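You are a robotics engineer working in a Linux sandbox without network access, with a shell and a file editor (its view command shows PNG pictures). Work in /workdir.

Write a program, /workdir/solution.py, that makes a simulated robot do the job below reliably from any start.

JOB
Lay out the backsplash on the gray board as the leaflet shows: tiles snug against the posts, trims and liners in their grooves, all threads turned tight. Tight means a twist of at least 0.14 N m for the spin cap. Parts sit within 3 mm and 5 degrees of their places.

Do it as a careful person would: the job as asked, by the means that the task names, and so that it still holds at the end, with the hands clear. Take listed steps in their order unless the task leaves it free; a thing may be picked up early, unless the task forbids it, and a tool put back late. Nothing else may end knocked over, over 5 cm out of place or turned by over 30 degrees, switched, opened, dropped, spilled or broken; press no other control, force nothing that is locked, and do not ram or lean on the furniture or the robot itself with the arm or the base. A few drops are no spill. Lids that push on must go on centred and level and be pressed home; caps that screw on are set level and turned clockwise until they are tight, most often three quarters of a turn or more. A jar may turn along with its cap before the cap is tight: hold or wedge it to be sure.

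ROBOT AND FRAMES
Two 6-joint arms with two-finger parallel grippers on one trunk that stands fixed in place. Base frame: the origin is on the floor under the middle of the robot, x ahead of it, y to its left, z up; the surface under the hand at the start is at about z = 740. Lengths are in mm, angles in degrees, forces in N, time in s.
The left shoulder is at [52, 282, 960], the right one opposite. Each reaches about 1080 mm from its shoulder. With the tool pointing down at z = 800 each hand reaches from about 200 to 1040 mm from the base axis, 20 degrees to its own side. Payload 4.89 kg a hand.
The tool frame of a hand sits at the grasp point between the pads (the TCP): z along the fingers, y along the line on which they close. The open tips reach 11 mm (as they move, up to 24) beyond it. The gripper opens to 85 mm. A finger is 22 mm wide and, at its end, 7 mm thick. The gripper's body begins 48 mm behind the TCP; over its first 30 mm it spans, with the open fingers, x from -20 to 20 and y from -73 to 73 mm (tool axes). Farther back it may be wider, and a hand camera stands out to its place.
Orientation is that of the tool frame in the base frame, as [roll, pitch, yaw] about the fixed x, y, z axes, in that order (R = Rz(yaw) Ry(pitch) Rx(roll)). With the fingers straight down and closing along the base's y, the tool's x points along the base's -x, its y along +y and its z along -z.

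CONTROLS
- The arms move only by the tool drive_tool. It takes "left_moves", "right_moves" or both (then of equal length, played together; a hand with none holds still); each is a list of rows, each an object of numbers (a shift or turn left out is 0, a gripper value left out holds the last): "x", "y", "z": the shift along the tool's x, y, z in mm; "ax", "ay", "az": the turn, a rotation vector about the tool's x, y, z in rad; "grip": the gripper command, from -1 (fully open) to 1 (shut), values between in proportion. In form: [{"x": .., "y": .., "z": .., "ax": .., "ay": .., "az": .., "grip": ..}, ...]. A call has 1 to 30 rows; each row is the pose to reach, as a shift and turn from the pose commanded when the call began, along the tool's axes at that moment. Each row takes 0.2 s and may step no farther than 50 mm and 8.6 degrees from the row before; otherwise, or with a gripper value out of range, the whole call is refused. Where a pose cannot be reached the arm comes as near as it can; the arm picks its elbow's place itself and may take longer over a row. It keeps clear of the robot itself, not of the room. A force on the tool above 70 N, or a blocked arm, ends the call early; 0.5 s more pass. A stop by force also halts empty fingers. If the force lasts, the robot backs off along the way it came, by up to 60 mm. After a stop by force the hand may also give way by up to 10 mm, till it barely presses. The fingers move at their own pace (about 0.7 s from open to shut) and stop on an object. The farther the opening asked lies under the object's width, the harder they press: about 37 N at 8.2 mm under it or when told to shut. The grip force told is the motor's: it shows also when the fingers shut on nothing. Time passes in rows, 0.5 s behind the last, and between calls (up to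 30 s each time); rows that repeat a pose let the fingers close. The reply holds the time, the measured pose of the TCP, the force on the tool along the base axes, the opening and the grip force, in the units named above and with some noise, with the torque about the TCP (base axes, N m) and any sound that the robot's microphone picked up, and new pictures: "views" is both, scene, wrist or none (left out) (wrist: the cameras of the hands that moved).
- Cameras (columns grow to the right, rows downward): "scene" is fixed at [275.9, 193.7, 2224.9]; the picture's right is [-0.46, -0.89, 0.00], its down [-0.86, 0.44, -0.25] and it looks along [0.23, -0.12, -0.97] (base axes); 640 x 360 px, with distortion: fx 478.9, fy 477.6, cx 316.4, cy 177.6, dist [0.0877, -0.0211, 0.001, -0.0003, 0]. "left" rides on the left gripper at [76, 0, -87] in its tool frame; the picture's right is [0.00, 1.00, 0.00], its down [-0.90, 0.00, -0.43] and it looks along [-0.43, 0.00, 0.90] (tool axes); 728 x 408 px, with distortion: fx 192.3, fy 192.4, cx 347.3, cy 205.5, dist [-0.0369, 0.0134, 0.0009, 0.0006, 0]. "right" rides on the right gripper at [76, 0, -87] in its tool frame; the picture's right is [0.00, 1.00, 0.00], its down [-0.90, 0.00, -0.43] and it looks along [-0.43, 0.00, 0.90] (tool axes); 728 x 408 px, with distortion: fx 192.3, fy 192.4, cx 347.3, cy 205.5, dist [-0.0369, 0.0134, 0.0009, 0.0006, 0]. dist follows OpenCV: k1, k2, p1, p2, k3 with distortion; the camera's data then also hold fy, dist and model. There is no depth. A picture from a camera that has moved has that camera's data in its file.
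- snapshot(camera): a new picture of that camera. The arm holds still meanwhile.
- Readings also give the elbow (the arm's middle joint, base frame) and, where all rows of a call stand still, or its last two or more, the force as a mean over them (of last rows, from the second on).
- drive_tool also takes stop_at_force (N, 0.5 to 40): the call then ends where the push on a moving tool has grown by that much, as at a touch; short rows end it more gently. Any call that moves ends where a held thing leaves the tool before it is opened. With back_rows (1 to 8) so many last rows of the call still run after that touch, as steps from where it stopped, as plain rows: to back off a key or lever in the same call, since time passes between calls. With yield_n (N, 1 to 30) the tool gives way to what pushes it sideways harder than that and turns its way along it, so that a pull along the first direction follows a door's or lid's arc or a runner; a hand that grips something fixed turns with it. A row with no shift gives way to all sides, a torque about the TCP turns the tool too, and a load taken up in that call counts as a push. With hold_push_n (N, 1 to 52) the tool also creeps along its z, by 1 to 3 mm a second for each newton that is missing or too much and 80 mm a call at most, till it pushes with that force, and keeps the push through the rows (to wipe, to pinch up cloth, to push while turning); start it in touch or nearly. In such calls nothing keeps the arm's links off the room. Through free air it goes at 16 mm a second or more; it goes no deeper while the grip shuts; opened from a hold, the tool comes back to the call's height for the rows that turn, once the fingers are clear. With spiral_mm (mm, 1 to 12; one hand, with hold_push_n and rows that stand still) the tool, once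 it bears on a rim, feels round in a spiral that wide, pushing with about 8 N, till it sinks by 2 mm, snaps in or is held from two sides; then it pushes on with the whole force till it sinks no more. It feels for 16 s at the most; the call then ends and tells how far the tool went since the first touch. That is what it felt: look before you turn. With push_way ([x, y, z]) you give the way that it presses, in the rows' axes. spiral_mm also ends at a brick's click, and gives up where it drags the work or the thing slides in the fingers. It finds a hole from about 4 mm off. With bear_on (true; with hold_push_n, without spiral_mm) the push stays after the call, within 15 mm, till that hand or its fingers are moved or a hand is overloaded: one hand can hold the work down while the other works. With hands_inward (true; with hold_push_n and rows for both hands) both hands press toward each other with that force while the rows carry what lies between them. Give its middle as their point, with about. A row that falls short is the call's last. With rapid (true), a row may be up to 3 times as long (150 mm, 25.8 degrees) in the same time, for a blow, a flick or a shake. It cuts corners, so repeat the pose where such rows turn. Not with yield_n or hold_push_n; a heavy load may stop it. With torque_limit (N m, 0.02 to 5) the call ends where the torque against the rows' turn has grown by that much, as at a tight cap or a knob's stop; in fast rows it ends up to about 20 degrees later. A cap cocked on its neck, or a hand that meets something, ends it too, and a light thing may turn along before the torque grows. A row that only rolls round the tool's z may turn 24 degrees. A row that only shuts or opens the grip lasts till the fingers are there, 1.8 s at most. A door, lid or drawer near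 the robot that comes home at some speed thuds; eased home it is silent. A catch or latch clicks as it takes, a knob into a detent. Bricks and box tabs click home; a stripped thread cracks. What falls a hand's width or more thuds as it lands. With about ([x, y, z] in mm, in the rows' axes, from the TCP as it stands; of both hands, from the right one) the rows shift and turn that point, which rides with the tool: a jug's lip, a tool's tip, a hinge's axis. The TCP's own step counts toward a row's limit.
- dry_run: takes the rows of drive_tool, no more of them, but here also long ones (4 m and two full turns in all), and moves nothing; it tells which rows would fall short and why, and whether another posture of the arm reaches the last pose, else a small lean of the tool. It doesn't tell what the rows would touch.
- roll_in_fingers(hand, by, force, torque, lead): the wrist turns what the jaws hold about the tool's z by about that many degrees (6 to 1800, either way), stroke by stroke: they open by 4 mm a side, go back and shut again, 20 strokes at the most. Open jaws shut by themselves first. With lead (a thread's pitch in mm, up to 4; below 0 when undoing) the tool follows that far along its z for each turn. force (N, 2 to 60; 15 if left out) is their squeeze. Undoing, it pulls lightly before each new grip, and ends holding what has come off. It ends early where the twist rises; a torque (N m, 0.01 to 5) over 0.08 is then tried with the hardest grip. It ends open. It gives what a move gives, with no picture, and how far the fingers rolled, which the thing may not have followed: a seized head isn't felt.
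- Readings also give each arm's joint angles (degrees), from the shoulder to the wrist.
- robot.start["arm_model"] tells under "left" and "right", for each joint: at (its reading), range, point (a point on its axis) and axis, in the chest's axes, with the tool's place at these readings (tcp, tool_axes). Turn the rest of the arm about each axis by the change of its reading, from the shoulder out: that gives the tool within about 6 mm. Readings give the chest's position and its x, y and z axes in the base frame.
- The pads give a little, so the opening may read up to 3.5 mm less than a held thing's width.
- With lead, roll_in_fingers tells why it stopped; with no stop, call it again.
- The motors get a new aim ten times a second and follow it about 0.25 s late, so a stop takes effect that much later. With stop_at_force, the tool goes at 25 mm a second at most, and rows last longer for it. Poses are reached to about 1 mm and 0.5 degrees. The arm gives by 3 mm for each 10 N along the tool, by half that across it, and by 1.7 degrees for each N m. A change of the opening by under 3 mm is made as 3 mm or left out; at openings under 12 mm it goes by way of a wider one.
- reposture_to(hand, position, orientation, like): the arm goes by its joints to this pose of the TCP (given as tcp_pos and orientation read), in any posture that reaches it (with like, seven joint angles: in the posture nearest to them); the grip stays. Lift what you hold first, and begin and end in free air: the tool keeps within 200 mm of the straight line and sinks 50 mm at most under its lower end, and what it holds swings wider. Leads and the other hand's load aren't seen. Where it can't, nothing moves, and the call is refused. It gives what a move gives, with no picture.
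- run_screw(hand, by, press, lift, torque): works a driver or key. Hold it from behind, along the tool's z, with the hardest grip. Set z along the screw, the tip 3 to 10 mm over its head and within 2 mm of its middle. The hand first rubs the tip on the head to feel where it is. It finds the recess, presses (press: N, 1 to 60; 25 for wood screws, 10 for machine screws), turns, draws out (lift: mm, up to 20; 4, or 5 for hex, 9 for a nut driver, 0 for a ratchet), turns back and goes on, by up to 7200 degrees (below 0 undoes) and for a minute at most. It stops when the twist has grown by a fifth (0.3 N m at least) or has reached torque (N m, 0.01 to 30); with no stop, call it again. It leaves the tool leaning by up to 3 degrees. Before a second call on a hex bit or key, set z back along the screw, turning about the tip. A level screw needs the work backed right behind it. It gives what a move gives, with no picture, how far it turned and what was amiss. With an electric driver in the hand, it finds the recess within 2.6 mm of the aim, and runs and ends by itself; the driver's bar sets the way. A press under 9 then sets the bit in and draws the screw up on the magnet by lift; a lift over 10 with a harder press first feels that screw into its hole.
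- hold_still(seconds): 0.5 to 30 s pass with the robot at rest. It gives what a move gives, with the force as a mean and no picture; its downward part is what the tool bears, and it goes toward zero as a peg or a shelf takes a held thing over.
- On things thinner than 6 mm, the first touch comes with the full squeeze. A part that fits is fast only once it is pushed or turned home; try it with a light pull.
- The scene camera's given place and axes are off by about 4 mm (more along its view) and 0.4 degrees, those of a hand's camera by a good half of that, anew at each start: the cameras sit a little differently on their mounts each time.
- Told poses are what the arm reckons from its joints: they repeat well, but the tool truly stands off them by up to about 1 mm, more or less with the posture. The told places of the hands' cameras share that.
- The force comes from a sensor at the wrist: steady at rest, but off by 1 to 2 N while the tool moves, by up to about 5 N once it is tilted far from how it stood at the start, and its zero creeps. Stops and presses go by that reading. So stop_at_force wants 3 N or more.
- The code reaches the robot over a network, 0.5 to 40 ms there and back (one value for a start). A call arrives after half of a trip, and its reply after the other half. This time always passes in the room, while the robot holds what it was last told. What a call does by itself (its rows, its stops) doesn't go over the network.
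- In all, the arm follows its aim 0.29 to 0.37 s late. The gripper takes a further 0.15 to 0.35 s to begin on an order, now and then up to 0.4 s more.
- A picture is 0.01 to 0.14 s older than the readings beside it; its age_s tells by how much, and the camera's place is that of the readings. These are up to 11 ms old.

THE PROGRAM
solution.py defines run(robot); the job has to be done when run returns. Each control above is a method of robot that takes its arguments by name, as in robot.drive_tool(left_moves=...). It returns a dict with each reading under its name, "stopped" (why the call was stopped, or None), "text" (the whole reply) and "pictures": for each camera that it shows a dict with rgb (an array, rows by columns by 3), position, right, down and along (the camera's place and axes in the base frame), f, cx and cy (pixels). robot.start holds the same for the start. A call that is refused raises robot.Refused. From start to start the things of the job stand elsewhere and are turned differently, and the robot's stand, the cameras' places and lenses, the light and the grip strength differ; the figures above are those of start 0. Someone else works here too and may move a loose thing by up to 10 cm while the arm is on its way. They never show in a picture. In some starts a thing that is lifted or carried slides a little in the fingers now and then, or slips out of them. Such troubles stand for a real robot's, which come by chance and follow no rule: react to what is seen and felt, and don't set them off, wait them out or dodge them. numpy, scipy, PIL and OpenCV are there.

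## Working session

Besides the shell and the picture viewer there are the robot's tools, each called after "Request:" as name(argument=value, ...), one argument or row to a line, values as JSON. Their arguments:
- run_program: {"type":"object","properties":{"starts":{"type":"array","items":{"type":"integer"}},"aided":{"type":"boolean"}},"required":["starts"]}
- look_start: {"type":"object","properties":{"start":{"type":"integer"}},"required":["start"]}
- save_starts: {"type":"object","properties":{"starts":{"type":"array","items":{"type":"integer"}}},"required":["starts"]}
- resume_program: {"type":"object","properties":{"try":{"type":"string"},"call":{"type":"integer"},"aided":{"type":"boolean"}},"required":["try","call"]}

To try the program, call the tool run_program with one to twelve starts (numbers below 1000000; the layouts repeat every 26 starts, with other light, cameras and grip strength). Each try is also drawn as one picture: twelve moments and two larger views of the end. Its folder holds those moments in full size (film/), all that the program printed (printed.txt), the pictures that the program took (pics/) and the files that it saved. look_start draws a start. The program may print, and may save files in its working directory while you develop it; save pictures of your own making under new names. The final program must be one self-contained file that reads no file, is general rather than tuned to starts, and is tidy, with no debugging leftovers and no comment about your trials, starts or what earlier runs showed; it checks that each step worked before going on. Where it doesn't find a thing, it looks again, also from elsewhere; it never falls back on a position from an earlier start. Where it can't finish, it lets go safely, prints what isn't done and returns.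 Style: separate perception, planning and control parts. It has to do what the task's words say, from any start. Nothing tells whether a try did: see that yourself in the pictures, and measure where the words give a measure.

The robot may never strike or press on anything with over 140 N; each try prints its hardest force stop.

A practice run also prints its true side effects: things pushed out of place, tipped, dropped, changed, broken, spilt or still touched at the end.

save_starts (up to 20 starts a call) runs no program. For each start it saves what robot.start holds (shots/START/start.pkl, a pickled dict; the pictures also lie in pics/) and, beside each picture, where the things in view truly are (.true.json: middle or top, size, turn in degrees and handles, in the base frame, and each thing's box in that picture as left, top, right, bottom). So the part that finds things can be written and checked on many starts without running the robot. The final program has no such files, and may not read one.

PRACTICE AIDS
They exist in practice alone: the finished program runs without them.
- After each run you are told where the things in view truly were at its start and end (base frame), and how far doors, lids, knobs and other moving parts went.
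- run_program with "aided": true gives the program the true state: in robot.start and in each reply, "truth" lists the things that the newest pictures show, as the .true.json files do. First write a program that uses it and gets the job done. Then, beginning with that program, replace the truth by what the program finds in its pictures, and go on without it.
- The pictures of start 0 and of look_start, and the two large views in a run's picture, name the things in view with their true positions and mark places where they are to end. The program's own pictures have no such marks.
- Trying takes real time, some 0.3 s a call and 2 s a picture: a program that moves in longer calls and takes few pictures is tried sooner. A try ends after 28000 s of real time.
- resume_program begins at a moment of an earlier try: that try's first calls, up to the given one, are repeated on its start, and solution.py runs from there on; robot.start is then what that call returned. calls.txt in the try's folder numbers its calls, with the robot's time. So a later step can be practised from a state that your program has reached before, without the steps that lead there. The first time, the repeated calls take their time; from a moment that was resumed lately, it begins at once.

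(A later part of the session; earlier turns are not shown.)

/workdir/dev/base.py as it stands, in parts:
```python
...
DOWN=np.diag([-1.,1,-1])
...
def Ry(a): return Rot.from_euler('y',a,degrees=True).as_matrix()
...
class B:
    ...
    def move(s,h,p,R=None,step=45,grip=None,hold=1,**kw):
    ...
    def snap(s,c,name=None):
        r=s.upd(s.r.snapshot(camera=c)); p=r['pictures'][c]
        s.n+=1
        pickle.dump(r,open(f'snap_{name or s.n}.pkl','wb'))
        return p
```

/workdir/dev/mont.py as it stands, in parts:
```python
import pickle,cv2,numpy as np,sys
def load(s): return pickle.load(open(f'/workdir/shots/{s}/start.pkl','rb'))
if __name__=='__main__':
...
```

```bash
cd /workdir; ls runs/003_start0 runs/003_start0/*/; head -c 5000 runs/003_start0/printed.txt; cat runs/003_start0/calls.txt | cut -c1-200 | head -20
```

```text
runs/003_start0:
calls.txt
film
film.png
pics
printed.txt
snap_board.pkl
snap_board2.pkl
snap_c0.pkl
snap_c1.pkl
snap_c2.pkl
snap_l0.pkl
snap_l1.pkl
snap_l2.pkl
snap_l3.pkl
snap_p0.pkl
snap_p1.pkl
snap_p2.pkl
snap_scene.pkl
solution.py

runs/003_start0/film/:
00_0s.png
01_3s.png
02_3s.png
03_10s.png
04_10s.png
05_16s.png
06_16s.png
07_22s.png
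08_22s.png
09_27s.png
10_27s.png
11_29s.png

runs/003_start0/pics/:
000_left.json
000_left.png
000_right.json
000_right.png
000_scene.json
000_scene.png
003_scene.json
003_scene.png
005_left.json
005_left.png
007_left.json
007_left.png
010_left.json
010_left.png
012_left.json
012_left.png
014_left.json
014_left.png
017_left.json
017_left.png
020_left.json
020_left.png
023_left.json
023_left.png
025_left.json
025_left.png
027_right.json
027_right.png
030_right.json
030_right.png
032_right.json
032_right.png
dict_keys(['stopped', 'text', 'time_s', 'left_tcp_pos', 'left_orientation', 'left_wrist_force', 'left_wrist_torque', 'left_finger_gap', 'left_grip_force', 'left_joint angles', 'left_elbow', 'right_tcp_pos', 'right_orientation', 'right_wrist_force', 'right_wrist_torque', 'right_finger_gap', 'right_grip_force', 'right_joint angles', 'right_elbow', 'chest position', 'chest axes', 'truth', 'pictures', 'arm_model'])
[{'name': 'leveling post', 'centre': [655.0, 512.0, 758.0], 'size': [34.0, 34.0, 37.0], 'yaw': -70.0, 'tilt': 0, 'foot_top_z': [740.0, 777.0]}, {'name': 'leveling post', 'centre': [734.0, 496.0, 758.0], 'size': [34.0, 34.0, 37.0], 'yaw': 127.0, 'tilt': 0, 'foot_top_z': [740.0, 777.0]}, {'name': 'leveling post', 'centre': [819.0, 488.0, 758.0], 'size': [34.0, 34.0, 37.0], 'yaw': -54.0, 'tilt': 0, 'foot_top_z': [740.0, 777.0]}, {'name': 'teal glazed tile', 'centre': [672.0, 360.0, 746.0], 'size': [100.0, 50.0, 12.0], 'yaw': -90.0, 'tilt': 0, 'foot_top_z': [740.0, 752.0]}, {'name': 'white glazed tile', 'centre': [748.0, -267.0, 746.0], 'size': [100.0, 50.0, 12.0], 'yaw': 88.0, 'tilt': 0, 'foot_top_z': [740.0, 752.0]}, {'name': 'white glazed tile', 'centre': [496.0, 253.0, 746.0], 'size': [100.0, 50.0, 12.0], 'yaw': 21.0, 'tilt': 0, 'foot_top_z': [740.0, 752.0]}, {'name':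 'yellow glazed tile', 'centre': [676.0, -253.0, 746.0], 'size': [100.0, 50.0, 12.0], 'yaw': -85.0, 'tilt': 0, 'foot_top_z': [740.0, 752.0]}, {'name': 'white glazed tile', 'centre': [842.0, 346.0, 746.0], 'size': [100.0, 50.0, 12.0], 'yaw': 64.0, 'tilt': 0, 'foot_top_z': [740.0, 752.0]}, {'name': 'yellow glazed tile', 'centre': [614.0, -415.0, 746.0], 'size': [100.0, 50.0, 12.0], 'yaw': 134.0, 'tilt': 0, 'foot_top_z': [740.0, 752.0]}, {'name': 'teal glazed tile', 'centre': [749.0, 355.0, 746.0], 'size': [100.0, 50.0, 12.0], 'yaw': -82.0, 'tilt': 0, 'foot_top_z': [740.0, 752.0]}, {'name': 'teal glazed tile', 'centre': [891.0, -295.0, 746.0], 'size': [100.0, 50.0, 12.0], 'yaw': -82.0, 'tilt': 0, 'foot_top_z': [740.0, 752.0]}, {'name': 'brass edge trim', 'centre': [822.0, 14.0, 752.0], 'size': [409.0, 12.0, 24.0], 'yaw': -85.0, 'tilt': 0, 'foot_top_z': [740.0, 764.0]}, {'name': 'pencil liner', 'centre': [911.0, 141.0, 752.0], 'size': [203.0, 16.0, 24.0], 'yaw': -99.0, 'tilt': 0, 'foot_top_z': [740.0, 764.0]}, {'name': 'short end trim', 'centre': [930.0, 453.0, 752.0], 'size': [103.0, 12.0, 24.0], 'yaw': -168.0, 'tilt': 0, 'foot_top_z': [740.0, 764.0]}, {'name': 'pencil liner', 'centre': [901.0, -96.0, 752.0], 'size': [203.0, 16.0, 24.0], 'yaw': -100.0, 'tilt': 0, 'foot_top_z': [740.0, 764.0]}, {'name': 'short end trim', 'centre': [1031.0, -158.0, 752.0], 'size': [103.0, 12.0, 24.0], 'yaw': 11.0, 'tilt': 0, 'foot_top_z': [740.0, 764.0]}]
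move right [ 560 -420 1000] -> [559.8, -420.2, 999.8] [179.9, 0.0, -179.9] F [0.2, 0.3, 0.1] T [-0.06, 0.04, -0.02] gap 85.2 0.1 None 1.5
time_s: 1.5
left_tcp_pos: [602.9, 253.0, 981.8]
left_orientation: [-179.9, 0.1, 180.0]
left_wrist_force: [0.2, 0.2, 0.2]
left_wrist_torque: [-0.02, 0.02, 0.0]
left_finger_gap: 85.2
left_grip_force: 0.1
left_joint angles: [3.4, 12.2, 0.0, 100.5, 112.8, 89.9, 3.4]
left_elbow: [149.9, 407.9, 1374.9]
right_tcp_pos: [559.8, -420.2, 999.8]
right_orientation: [179.9, 0.0, -179.9]
right_wrist_force: [0.2, 0.3, 0.1]
right_wrist_torque: [-0.06, 0.04, -0.02]
right_finger_gap: 85.2
right_grip_force: 0.1
right_joint angles: [-15.6, 2.2, 0.0, 109.1, 111.4, 89.9, -15.7]
right_elbow: [78.1, -418.1, 1385.0]
right joints allow a turn about the tool's z of: [190.0, -160.0]
chest position: [-0.0, -0.0, 960.1]
chest axes: [[1.0, -0.0001, 0.0], [0.0001, 1.0, 0.0], [0.0, 0.0, 1.0]]
dict_keys(['stopped', 'text', 'time_s', 'left_tcp_pos', 'left_orientation', 'left_wrist_force', 'left_wrist_torque', 'left_finger_gap', 'left_grip_force', 'left_joint angles', 'left_elbow', 'right_tcp_pos', 'right_orientation', 'right_wrist_force', 'right_wrist_torque', 'right_finger_gap', 'right_grip_force', 'right_joint angles', 'right_elbow', "right joints allow a turn about the tool's z of", 'chest position', 'chest axes', 'truth', 'pictures'])
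move left [ 560  420 1000] -> [560.0, 420.1, 1000.6] [-179.9, 0.1, 180.0] F [0.6, -0.2, -0.9] T [0.03, 0.08, -0.01] gap 85.2 0.1 None 3.2
move left [700  20 930] -> [699.6, 19.9, 928.7] [179.7, -0.1, -180.0] F [-0.1, 0.7, -0.2] T [-0.1, 0.0, -0.01] gap 85.2 0.0 None 6.1
move left [700  20 830] -> [700.3, 19.8, 830.2] [-179.6, -0.1, -180.0] F [0.2, -0.2, -0.7] T [0.02, 0.02, 0.01] gap 85.2 0.0 None 7.7
move left [ 800   20 1050] -> [799.8, 19.2, 1050.2] [179.7, -0.1, -179.9] F [0.5, 0.4, -0.3] T [-0.06, 0.07, 0.0] gap 85.2 0.0 None 9.8
move left [ 900   20 1040] -> [899.7, 20.2, 1039.9] [-179.8, 45.0, -179.9] F [-3.3, 0.2, -0.7] T [-0.06, -0.4, 0.01] gap 85.2 0.0 None 11.9
time_s: 11.9
left_tcp_pos: [899.7, 20.2, 1039.9]
left_orientation: [-179.8, 45.0, -179.9]
left_wrist_force: [-3.3, 0.2, -0.7]
left_wrist_torque: [-0.06, -0.4, 0.01]
left_finger_gap: 85.2
left_grip_force: 01 1.5 s drive_tool
2 3.2 s drive_tool
3 3.2 s snapshot
4 6.1 s drive_tool
5 6.1 s snapshot
6 7.7 s drive_tool
7 7.7 s snapshot
8 9.8 s drive_tool
9 9.8 s snapshot
10 11.9 s drive_tool
11 11.9 s snapshot
12 13.5 s drive_tool
13 13.5 s snapshot
14 15.6 s drive_tool
15 15.6 s snapshot
16 18.5 s drive_tool
17 20.4 s drive_tool
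18 20.4 s snapshot
19 21.9 s drive_tool
20 21.9 s snapshot
```

View /workdir/runs/003_start0/film.png

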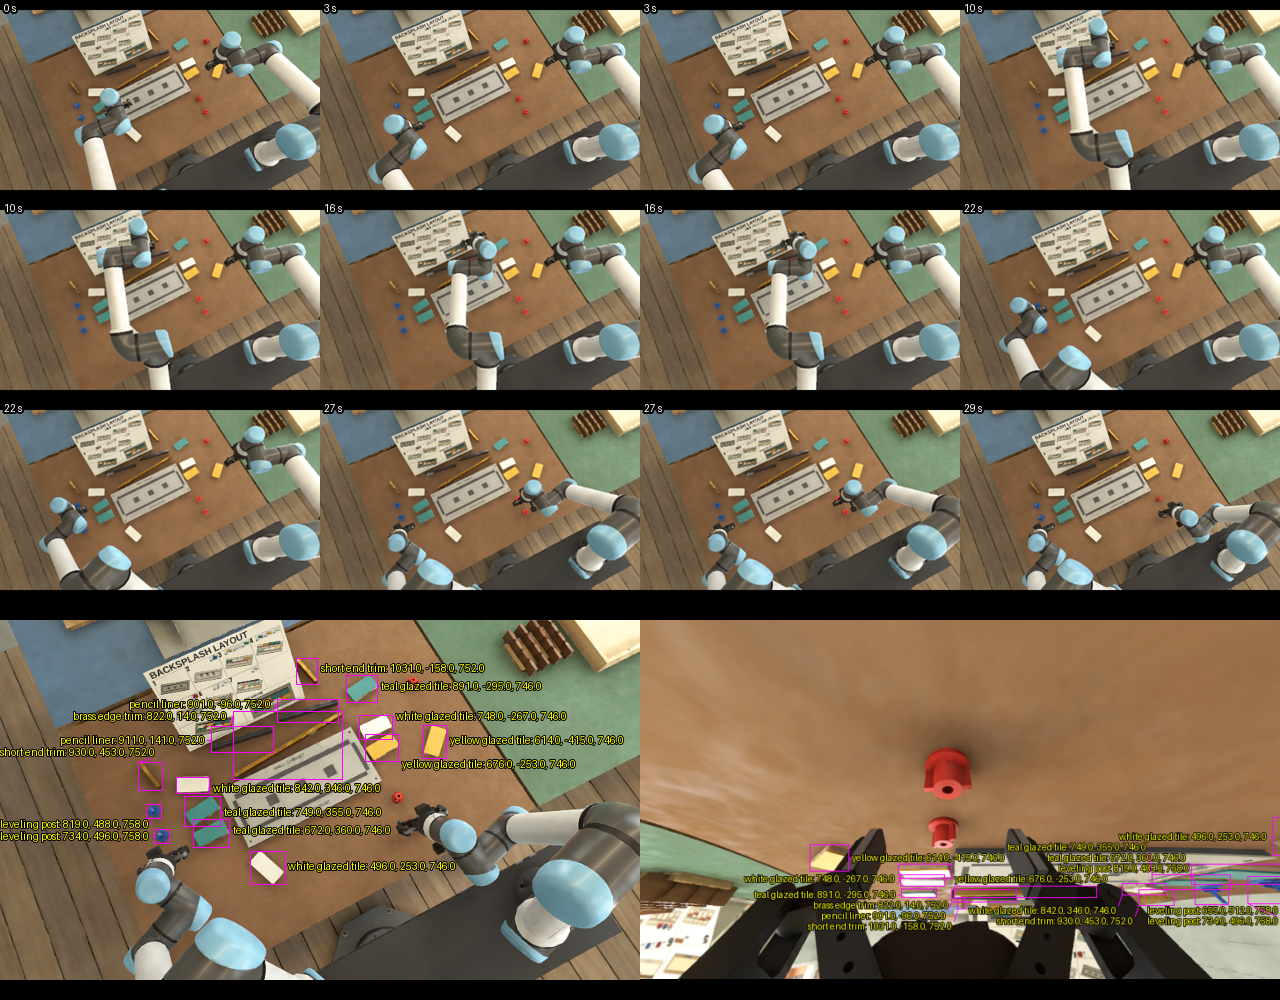

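```bash
cd /workdir; cat > dev/show.py <<'E'
import sys,cv2,numpy as np
# usage: show.py out scale cols files...
out,sc,cols=sys.argv[1],float(sys.argv[2]),int(sys.argv[3])
ims=[]
for f in sys.argv[4:]:
    crop=None
    if ':' in f: f,c=f.split(':'); crop=list(map(int,c.split(',')))
    im=cv2.imread(f)
    if crop: im=im[crop[1]:crop[3],crop[0]:crop[2]]
    if 'scene' not in f and 'tmp/' not in f and 'film' not in f: im=im[::-1,::-1]
    im=cv2.resize(im,None,fx=sc,fy=sc,interpolation=cv2.INTER_CUBIC if sc>=1 else cv2.INTER_AREA)
    cv2.putText(im,f.split('/')[-1][:-4],(3,14),0,0.5,(0,255,255),1)
    ims.append(im)
h=max(i.shape[0] for i in ims);w=max(i.shape[1] for i in ims)
ims=[cv2.copyMakeBorder(i,0,h-i.shape[0],0,w-i.shape[1],0) for i in ims]
while len(ims)%cols: ims.append(np.zeros_like(ims[0]))
cv2.imwrite(out,np.vstack([np.hstack(ims[i:i+cols]) for i in range(0,len(ims),cols)]))
E
P=runs/003_start0/pics; python3 dev/show.py tmp/a.png 1 2 $P/005_left.png $P/007_left.png $P/010_left.png $P/012_left.png $P/014_left.png $P/017_left.png
python3 dev/show.py tmp/b.png 2.5 3 $P/020_left.png:250,100,450,300 $P/023_left.png:250,100,450,300 $P/025_left.png:250,100,450,300 $P/027_right.png:250,100,450,300 $P/030_right.png:250,100,450,300 $P/032_right.png:250,100,450,300
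```

```text
(no output)
```

View /workdir/tmp/a.png

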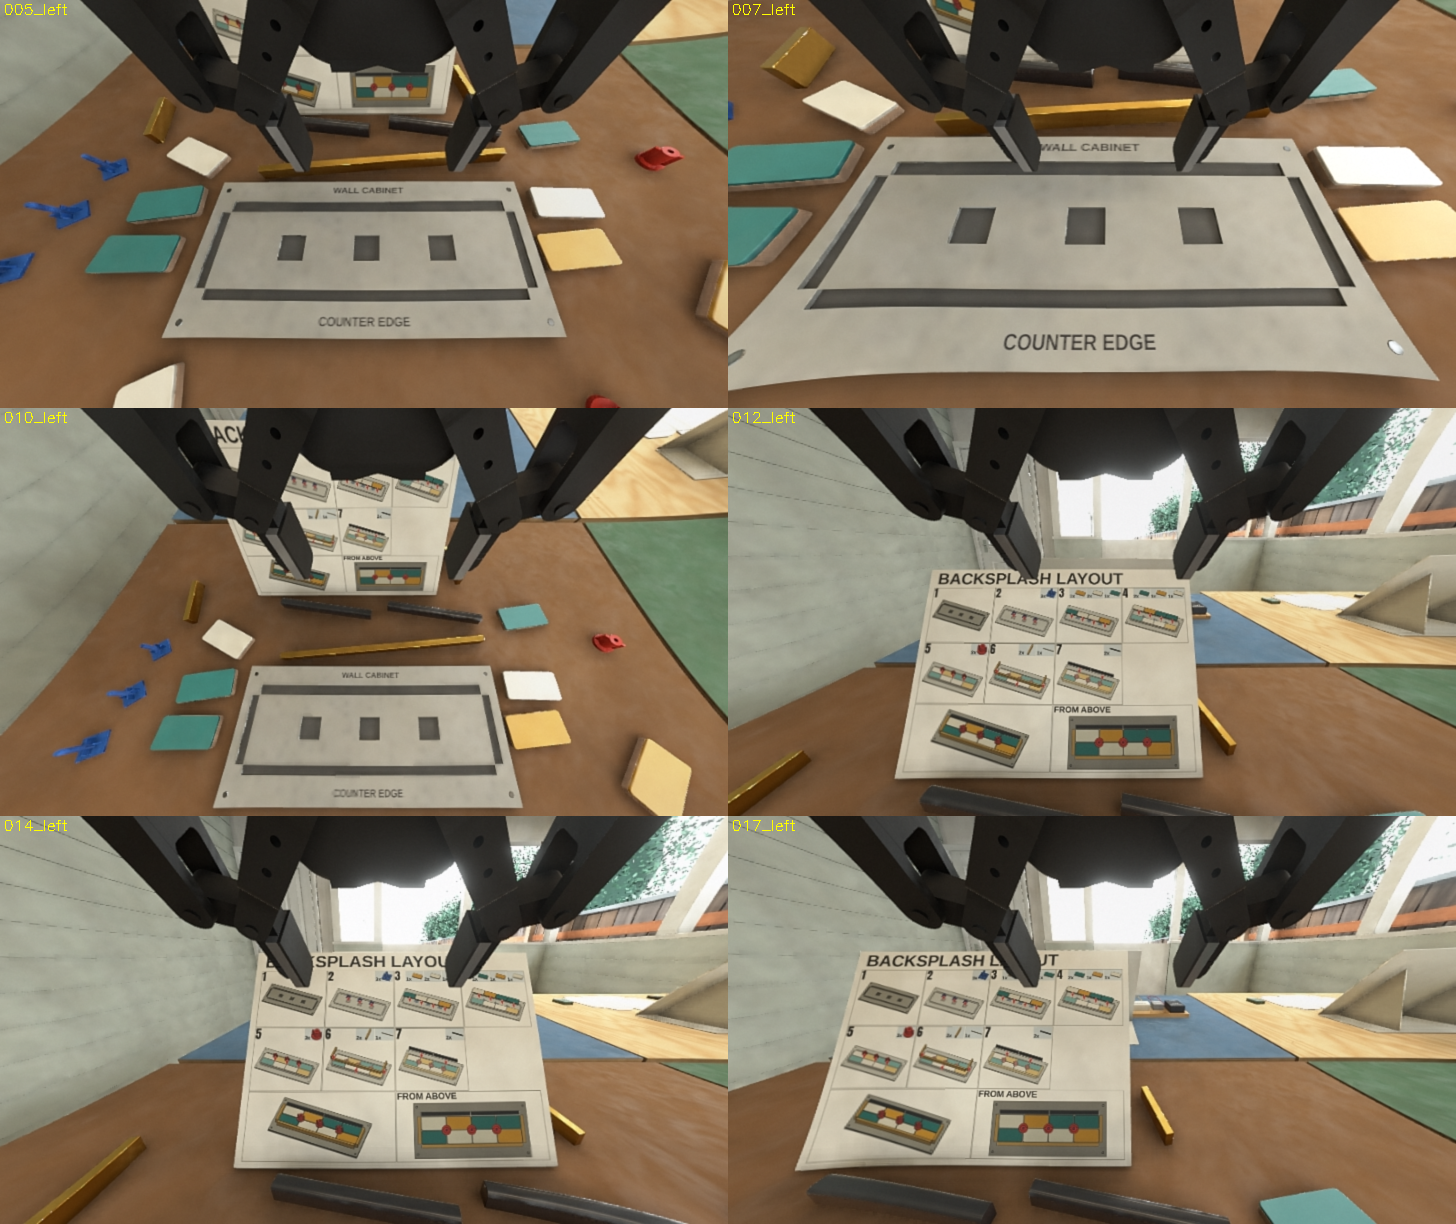

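View /workdir/tmp/b.png

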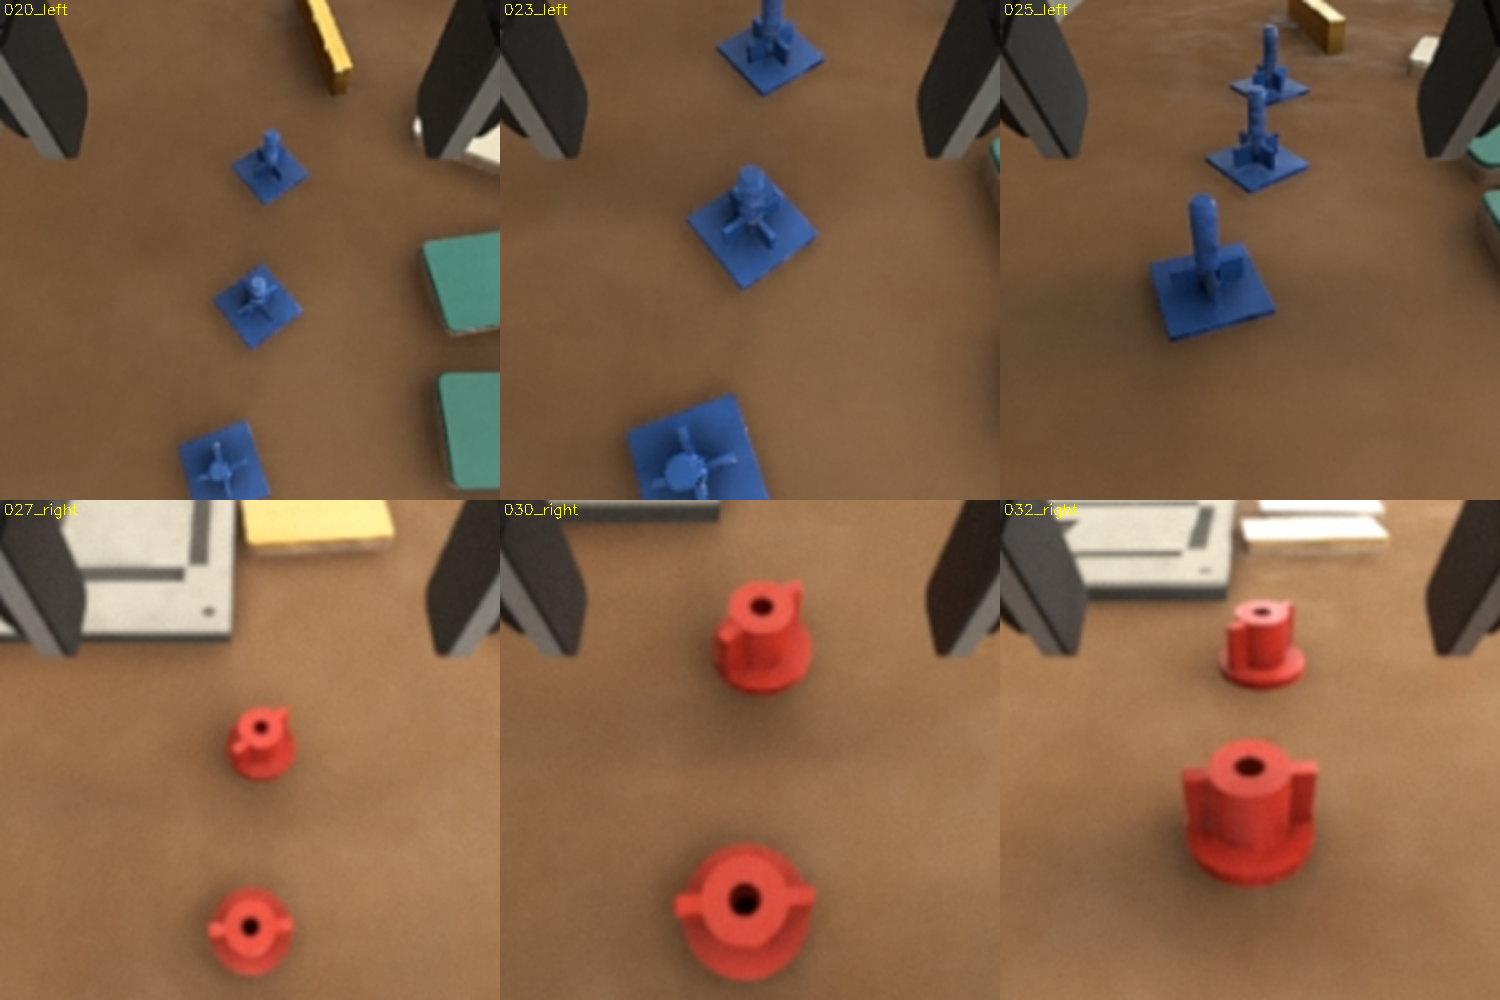

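```bash
cd /workdir; cat > dev/cam.py <<'E'
import numpy as np, cv2, json, pickle
class Cam:
    def __init__(s,p):
        s.rgb=p['rgb']; s.pos=np.array(p['position'],float)
        s.R=np.array([p['right'],p['down'],p['along']],float)
        s.K=np.array([[p['f'],0,p['cx']],[0,p.get('fy',p['f']),p['cy']],[0,0,1.]]); s.dist=np.array(p.get('dist',[0]*5),float)
    def proj(s,P):
        P=np.asarray(P,float); c=(P-s.pos)@s.R.T
        x=c[...,0]/c[...,2]; y=c[...,1]/c[...,2]; r=x*x+y*y
        k1,k2,p1,p2,k3=s.dist; g=1+k1*r+k2*r*r+k3*r**3
        u=x*g+2*p1*x*y+p2*(r+2*x*x); v=y*g+p1*(r+2*y*y)+2*p2*x*y
        return np.stack([u*s.K[0,0]+s.K[0,2],v*s.K[1,1]+s.K[1,2]],-1)
    def ray(s,uv):
        uv=np.asarray(uv,float); n=cv2.undistortPointsIter(uv.reshape(-1,1,2),s.K,s.dist,None,None,(3,50,1e-9)).reshape(-1,2)
        return (np.c_[n,np.ones(len(n))]@s.R).reshape(uv.shape[:-1]+(3,))
    def onz(s,uv,z):
        d=s.ray(uv); return s.pos+d*((z-s.pos[2])/d[...,2])[...,None]
    def plane(s,o,u,v,w,h,res):
        a,b=np.meshgrid((np.arange(w)+.5)*res,(np.arange(h)+.5)*res)
        m=s.proj(np.array(o)+a[...,None]*np.array(u)+b[...,None]*np.array(v)).astype(np.float32)
        return cv2.remap(np.ascontiguousarray(s.rgb),m[...,0],m[...,1],cv2.INTER_CUBIC)
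    def top(s,x1,y1,z,w,h,res):
        return s.plane([x1,y1,z],[0,-1,0],[-1,0,0],int(w/res),int(h/res),res)
def loadpic(f):
    p=json.load(open(f[:-4]+'.json')); p['rgb']=cv2.imread(f)[...,::-1].copy(); return Cam(p)
def tri(cams,uvs):
    A=np.zeros((3,3));b=np.zeros(3)
    for c,uv in zip(cams,uvs):
        d=c.ray(np.array(uv,float));d/=np.linalg.norm(d);M=np.eye(3)-np.outer(d,d);A+=M;b+=M@c.pos
    return np.linalg.solve(A,b)
def save(f,rgb): cv2.imwrite(f,np.ascontiguousarray(rgb[...,::-1]))
E
python3 - <<'E'
import sys; sys.path.insert(0,'dev')
from cam import *
P='runs/003_start0/pics/'
c=[loadpic(P+f'{i:03d}_left.png') for i in(12,14,17)]
def un(p,ox,oy): return [727-(p[0]-ox),407-(p[1]-oy)]
off=[(728,408),(0,816),(728,816)]
for pts in ([(895,778),(234,1166),(796,1170)],[(1203,777),(558,1165),(1131,1165)],[(931,570),(262,953),(859,952)],[(1189,570),(526,953),(1128,952)]):
    print(tri(c,[un(p,*o) for p,o in zip(pts,off)]))
E
```

```text
[950.60740655 308.81279656 743.72987578]
[ 949.22398301 -112.10476175  746.62159528]
[1085.96314951  296.57575533 1004.90570824]
[1099.62257296 -113.26716264 1004.32548163]
```

```bash
cd /workdir; cat dev/base.py > solution.py; cat >> solution.py <<'E'
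def run(robot):
    b=B(robot)
    b.move('right',[560,-420,1000],DOWN)
    R=Ry(-55)@DOWN
    b.move('left',[850,150,1040],R)
    top=np.array([1093,303,1004.]); dn=np.array([-143,0,-260.]); dn/=np.linalg.norm(dn); n=np.array([-0.876,0,0.482])
    k=0
    for v,us in((70,(55,160,260,365)),(155,(260,160,55))):
        for u in us:
            P=top+dn*v+np.array([0,-u,0])
            b.move('left',P-R[:,0]*45+n*32,R); b.snap('left',f'l{k}'); k+=1
    R=Ry(-30)@DOWN
    b.move('left',[930,200,930],R)
    for u in (105,315):
        P=top+dn*245+np.array([0,-u,0])
        b.move('left',P+np.array([-12,0,75]),R); b.snap('left',f'l{k}'); k+=1
    b.move('left',[800,100,1000],DOWN)
E
```

```text
(no output)
```

Request:
run_program(
  starts=[0],
)

```text
start 0: the program ran to its end; ended at 24 s after 22 calls; force stops 0; side effects: none; picture: runs/004_start0/film.png
truly, at the start (base frame, mm): leveling post middle [655.0, 512.0, 758.0], turned -70.0 degrees; leveling post middle [734.0, 496.0, 758.0], turned 127.0 degrees; leveling post middle [819.0, 488.0, 758.0], turned -54.0 degrees; teal glazed tile middle [672.0, 360.0, 746.0], turned -90.0 degrees; white glazed tile middle [748.0, -267.0, 746.0], turned 88.0 degrees; white glazed tile middle [496.0, 253.0, 746.0], turned 21.0 degrees; yellow glazed tile middle [676.0, -253.0, 746.0], turned -85.0 degrees; white glazed tile middle [842.0, 346.0, 746.0], turned 64.0 degrees; yellow glazed tile middle [614.0, -415.0, 746.0], turned 134.0 degrees; teal glazed tile middle [749.0, 355.0, 746.0], turned -82.0 degrees; teal glazed tile middle [891.0, -295.0, 746.0], turned -82.0 degrees; brass edge trim middle [822.0, 14.0, 752.0], turned -85.0 degrees; pencil liner middle [911.0, 141.0, 752.0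], turned -99.0 degrees; short end trim middle [930.0, 453.0, 752.0], turned -168.0 degrees; pencil liner middle [901.0, -96.0, 752.0], turned -100.0 degrees; short end trim middle [1031.0, -158.0, 752.0], turned 11.0 degrees
truly, at the end (base frame, mm): leveling post middle [655.0, 512.0, 758.0], turned -70.0 degrees; leveling post middle [734.0, 496.0, 758.0], turned 127.0 degrees; leveling post middle [819.0, 488.0, 758.0], turned -54.0 degrees; teal glazed tile middle [672.0, 360.0, 746.0], turned -90.0 degrees; white glazed tile middle [748.0, -267.0, 746.0], turned 88.0 degrees; white glazed tile middle [496.0, 253.0, 746.0], turned 21.0 degrees; yellow glazed tile middle [676.0, -253.0, 746.0], turned -85.0 degrees; white glazed tile middle [842.0, 346.0, 746.0], turned 64.0 degrees; yellow glazed tile middle [614.0, -415.0, 746.0], turned 134.0 degrees; teal glazed tile middle [749.0, 355.0, 746.0], turned -82.0 degrees; teal glazed tile middle [891.0, -295.0, 746.0], turned -82.0 degrees; brass edge trim middle [822.0, 14.0, 752.0], turned -85.0 degrees; pencil liner middle [911.0, 141.0, 752.0], turned -99.0 degrees; short end trim middle [930.0, 453.0, 752.0], turned -168.0 degrees; pencil liner middle [901.0, -96.0, 752.0], turned -100.0 degrees; short end trim middle [1031.0, -158.0, 752.0], turned 11.0 degrees
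move right [ 560 -420 1000] -> [559.8, -420.2, 999.8] [179.9, 0.0, -179.9] F [0.2, 0.3, 0.1] T [-0.06, 0.04, -0.02] gap 85.2 0.1 None 1.5
move left [ 850  150 1040] -> [849.9, 149.7, 1040.2] [-179.9, 54.9, -179.8] F [-3.7, 0.3, -0.9] T [-0.08, -0.4, -0.01] gap 85.2 0.0 None 3.8
move left [1057.  248.  995.] -> [1057.3, 248.3, 995.2] [179.9, 55.0, -179.9] F [-3.6, -0.1, -0.9] T [-0.04, -0.41, 0.04] gap 85.2 0.0 None 5.9
move left [1057.  143.  995.] -> [1056.7, 142.7, 995.0] [179.9, 55.0, 179.6] F [-3.4, 0.6, -1.3] T [-0.09, -0.43, -0.04] gap 85.2 0.0 None 7.4
move left [1057.   43.  995.] -> [1055.1, 44.0, 994.7] [-179.7, 55.3, -180.0] F [-4.1, 0.3, -1.0] T [-0.06, -0.45, 0.0] gap 85.2 0.1 None 9.3
move left [1057.  -62.  995.] -> [1055.1, 44.1, 994.8] [-179.8, 55.3, -180.0] F [-3.5, 0.3, -1.4] T [-0.07, -0.44, -0.01] gap 85.2 0.0 None 10.2
move left [1016.1   43.   920.5] -> [1015.7, 42.7, 920.5] [179.9, 55.0, -179.8] F [-2.7, -0.6, -1.0] T [0.02, -0.33, 0.1] gap 85.2 0.1 None 11.7
move left [1016.1  143.   920.5] -> [1016.5, 143.0, 920.9] [179.8, 55.1, 179.7] F [-3.6, 0.0, -0.3] T [-0.03, -0.34, 0.03] gap 85.2 0.0 None 13.2
move left [1016.1  248.   920.5] -> [1016.1, 248.4, 919.4] [-179.6, 54.9, -179.7] F [-3.5, 0.2, -1.1] T [-0.06, -0.42, 0.0] gap 85.2 0.1 None 14.7
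move left [930 200 930] -> [930.6, 199.4, 930.6] [179.8, 29.8, 179.8] F [-1.3, 0.7, -0.7] T [-0.11, -0.21, -0.05] gap 85.2 0.0 None 16.4
move left [962.9 198.  864.3] -> [962.6, 198.6, 864.3] [180.0, 30.1, 179.9] F [-1.5, 0.4, -1.0] T [-0.09, -0.26, -0.01] gap 85.2 0.0 None 17.7
move left [962.9 -12.  864.3] -> [963.8, -10.9, 864.6] [-179.9, 30.1, -180.0] F [-1.5, 0.8, -0.7] T [-0.13, -0.23, -0.04] gap 85.2 0.1 None 20.6
move left [ 800  100 1000] -> [799.6, 98.1, 1000.5] [-179.9, 0.0, -179.7] F [-0.1, 0.3, -0.5] T [-0.05, -0.02, 0.0] gap 85.2 0.1 None 23.6
```

```bash
cd /workdir; python3 - <<'E'
import sys; sys.path.insert(0,'dev')
from cam import *
top=np.array([1093,303,1004.]); dn=np.array([-143,0,-260.]); dn/=np.linalg.norm(dn)
ims=[]
L=[(0,55,70),(1,160,70),(2,260,70),(3,365,70),(6,55,155),(5,160,155),(4,260,155)]
for k,u,v in L:
    c=Cam(pickle.load(open(f'runs/004_start0/snap_l{k}.pkl','rb'))['pictures']['left'])
    ims.append(c.plane(top+dn*(v-55)+np.array([0,-(u-62),0]),[0,-1,0],dn,620,520,.2))
save('tmp/a.png',np.vstack([np.hstack(ims[:2]),np.hstack(ims[2:4])]))
ims2=[]
for k,u,v in [(7,105,245),(8,315,245)]:
    c=Cam(pickle.load(open(f'runs/004_start0/snap_l{k}.pkl','rb'))['pictures']['left'])
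    ims2.append(c.plane(top+dn*(v-55)+np.array([0,-(u-112),0]),[0,-1,0],dn,930,460,.24))
save('tmp/b.png',np.vstack([np.hstack(ims[4:]),np.hstack(ims2)]))
E
```

```text
(no output)
```

View /workdir/tmp/a.png

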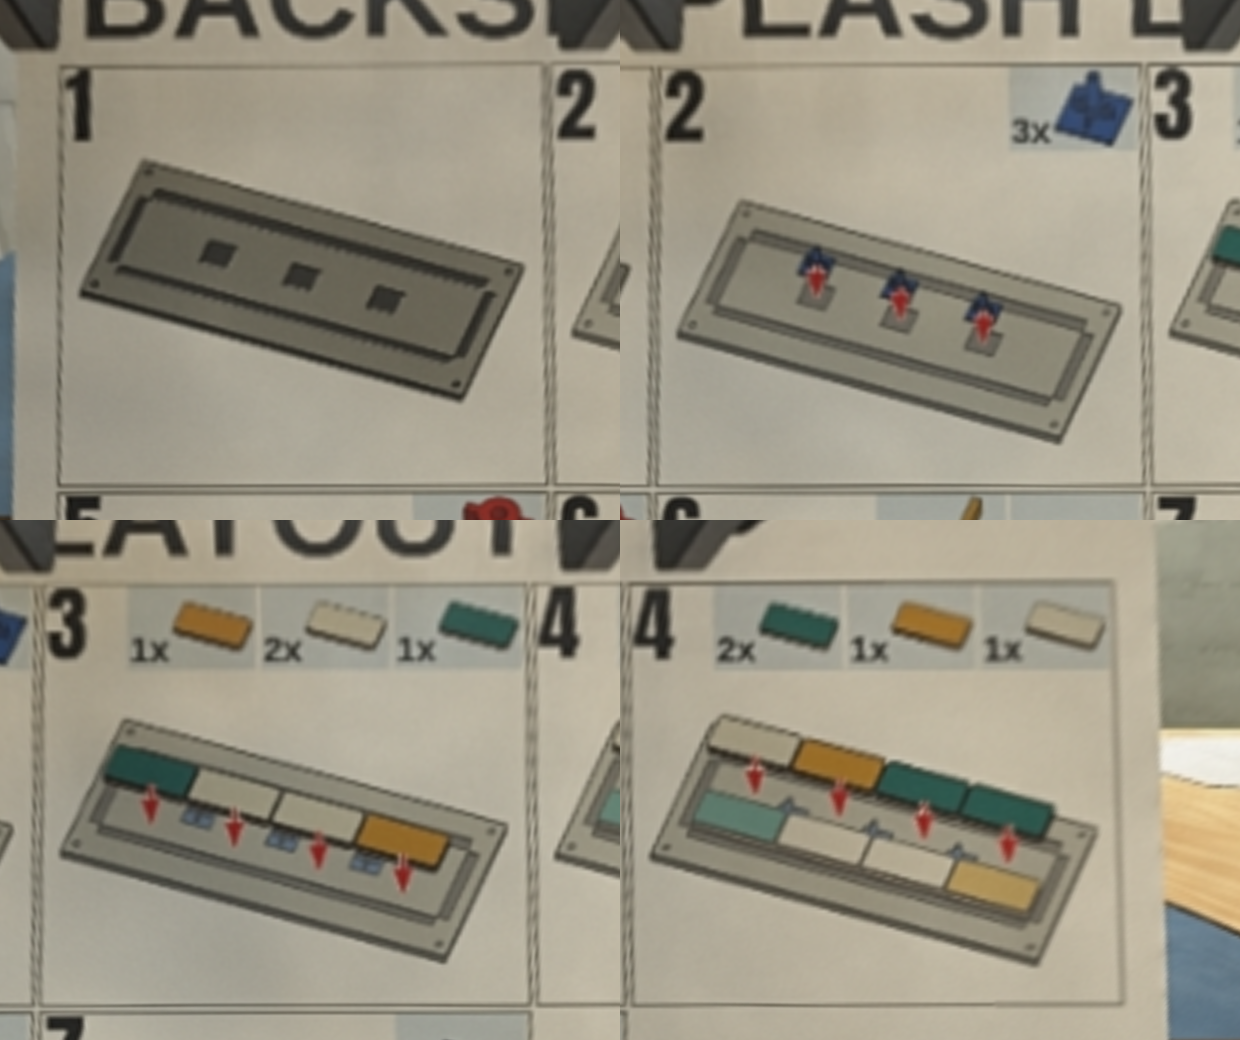

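View /workdir/tmp/b.png

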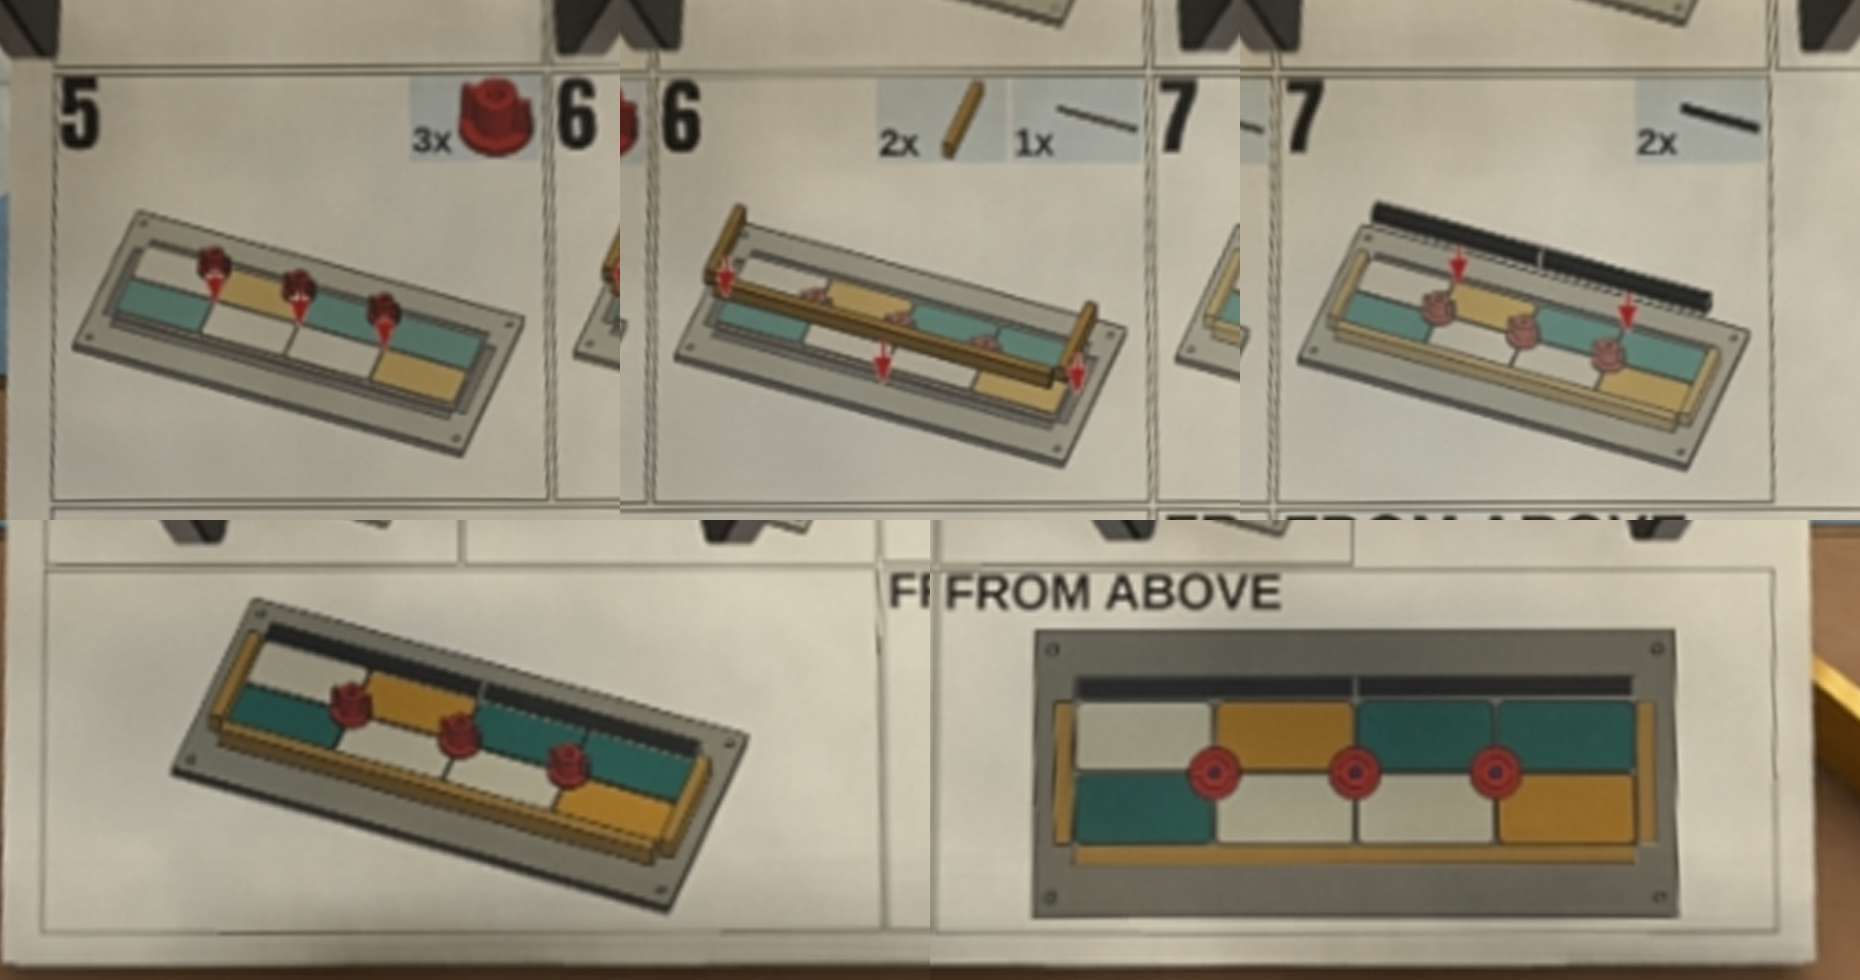

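```bash
cd /workdir; python3 - <<'E'
import sys; sys.path.insert(0,'dev')
from cam import *
ims=[]
for s in range(26):
    st=pickle.load(open(f'shots/{s}/start.pkl','rb'))
    c=Cam(st['pictures']['scene'])
    im=c.top(1250,700,748,1400,950,3.0)
    th={}
    for cn in('scene','left','right'):
        for t in json.load(open(f'shots/{s}/pics/000_{cn}.true.json'))['things']: th[tuple(t['centre'])]=t
    for t in th.values():
        a=np.radians(t['yaw']);u=np.array([np.cos(a),np.sin(a)]);v=np.array([-u[1],u[0]])
        P=np.array([np.array(t['centre'][:2])+i*u*t['size'][0]/2+j*v*t['size'][1]/2 for i,j in((1,1),(1,-1),(-1,-1),(-1,1))])
        cv2.polylines(im,[np.c_[(700-P[:,1])/3,(1250-P[:,0])/3].round().astype(np.int32)],True,(255,0,255),1)
    cv2.putText(im,str(s),(5,25),0,0.9,(255,0,0),2)
    ims.append(im)
ims+= [ims[0]*0]*6
for k in (0,16):
    save(f'tmp/t{k}.png',np.vstack([np.hstack(ims[i:i+4]) for i in range(k,min(k+16,28),4)]))
P='runs/003_start0/pics/'
c=[loadpic(P+f'{i:03d}_left.png') for i in(5,7,10)]
def un(p,ox,oy): return [727-(p[0]-ox),407-(p[1]-oy)]
off=[(0,0),(728,0),(0,408)]
for pts in ([(229,190),(891,147),(256,674)],[(509,191),(1287,149),(485,675)],[(354,261),(1065,244),(359,741)]):
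    print(tri(c,[un(p,*o) for p,o in zip(pts,off)]))
E
```

```text
[768.11840673 258.76676827 753.60363737]
[ 766.22112926 -182.32416827  754.35442849]
[660.71941125  53.70680961 757.79663504]
```

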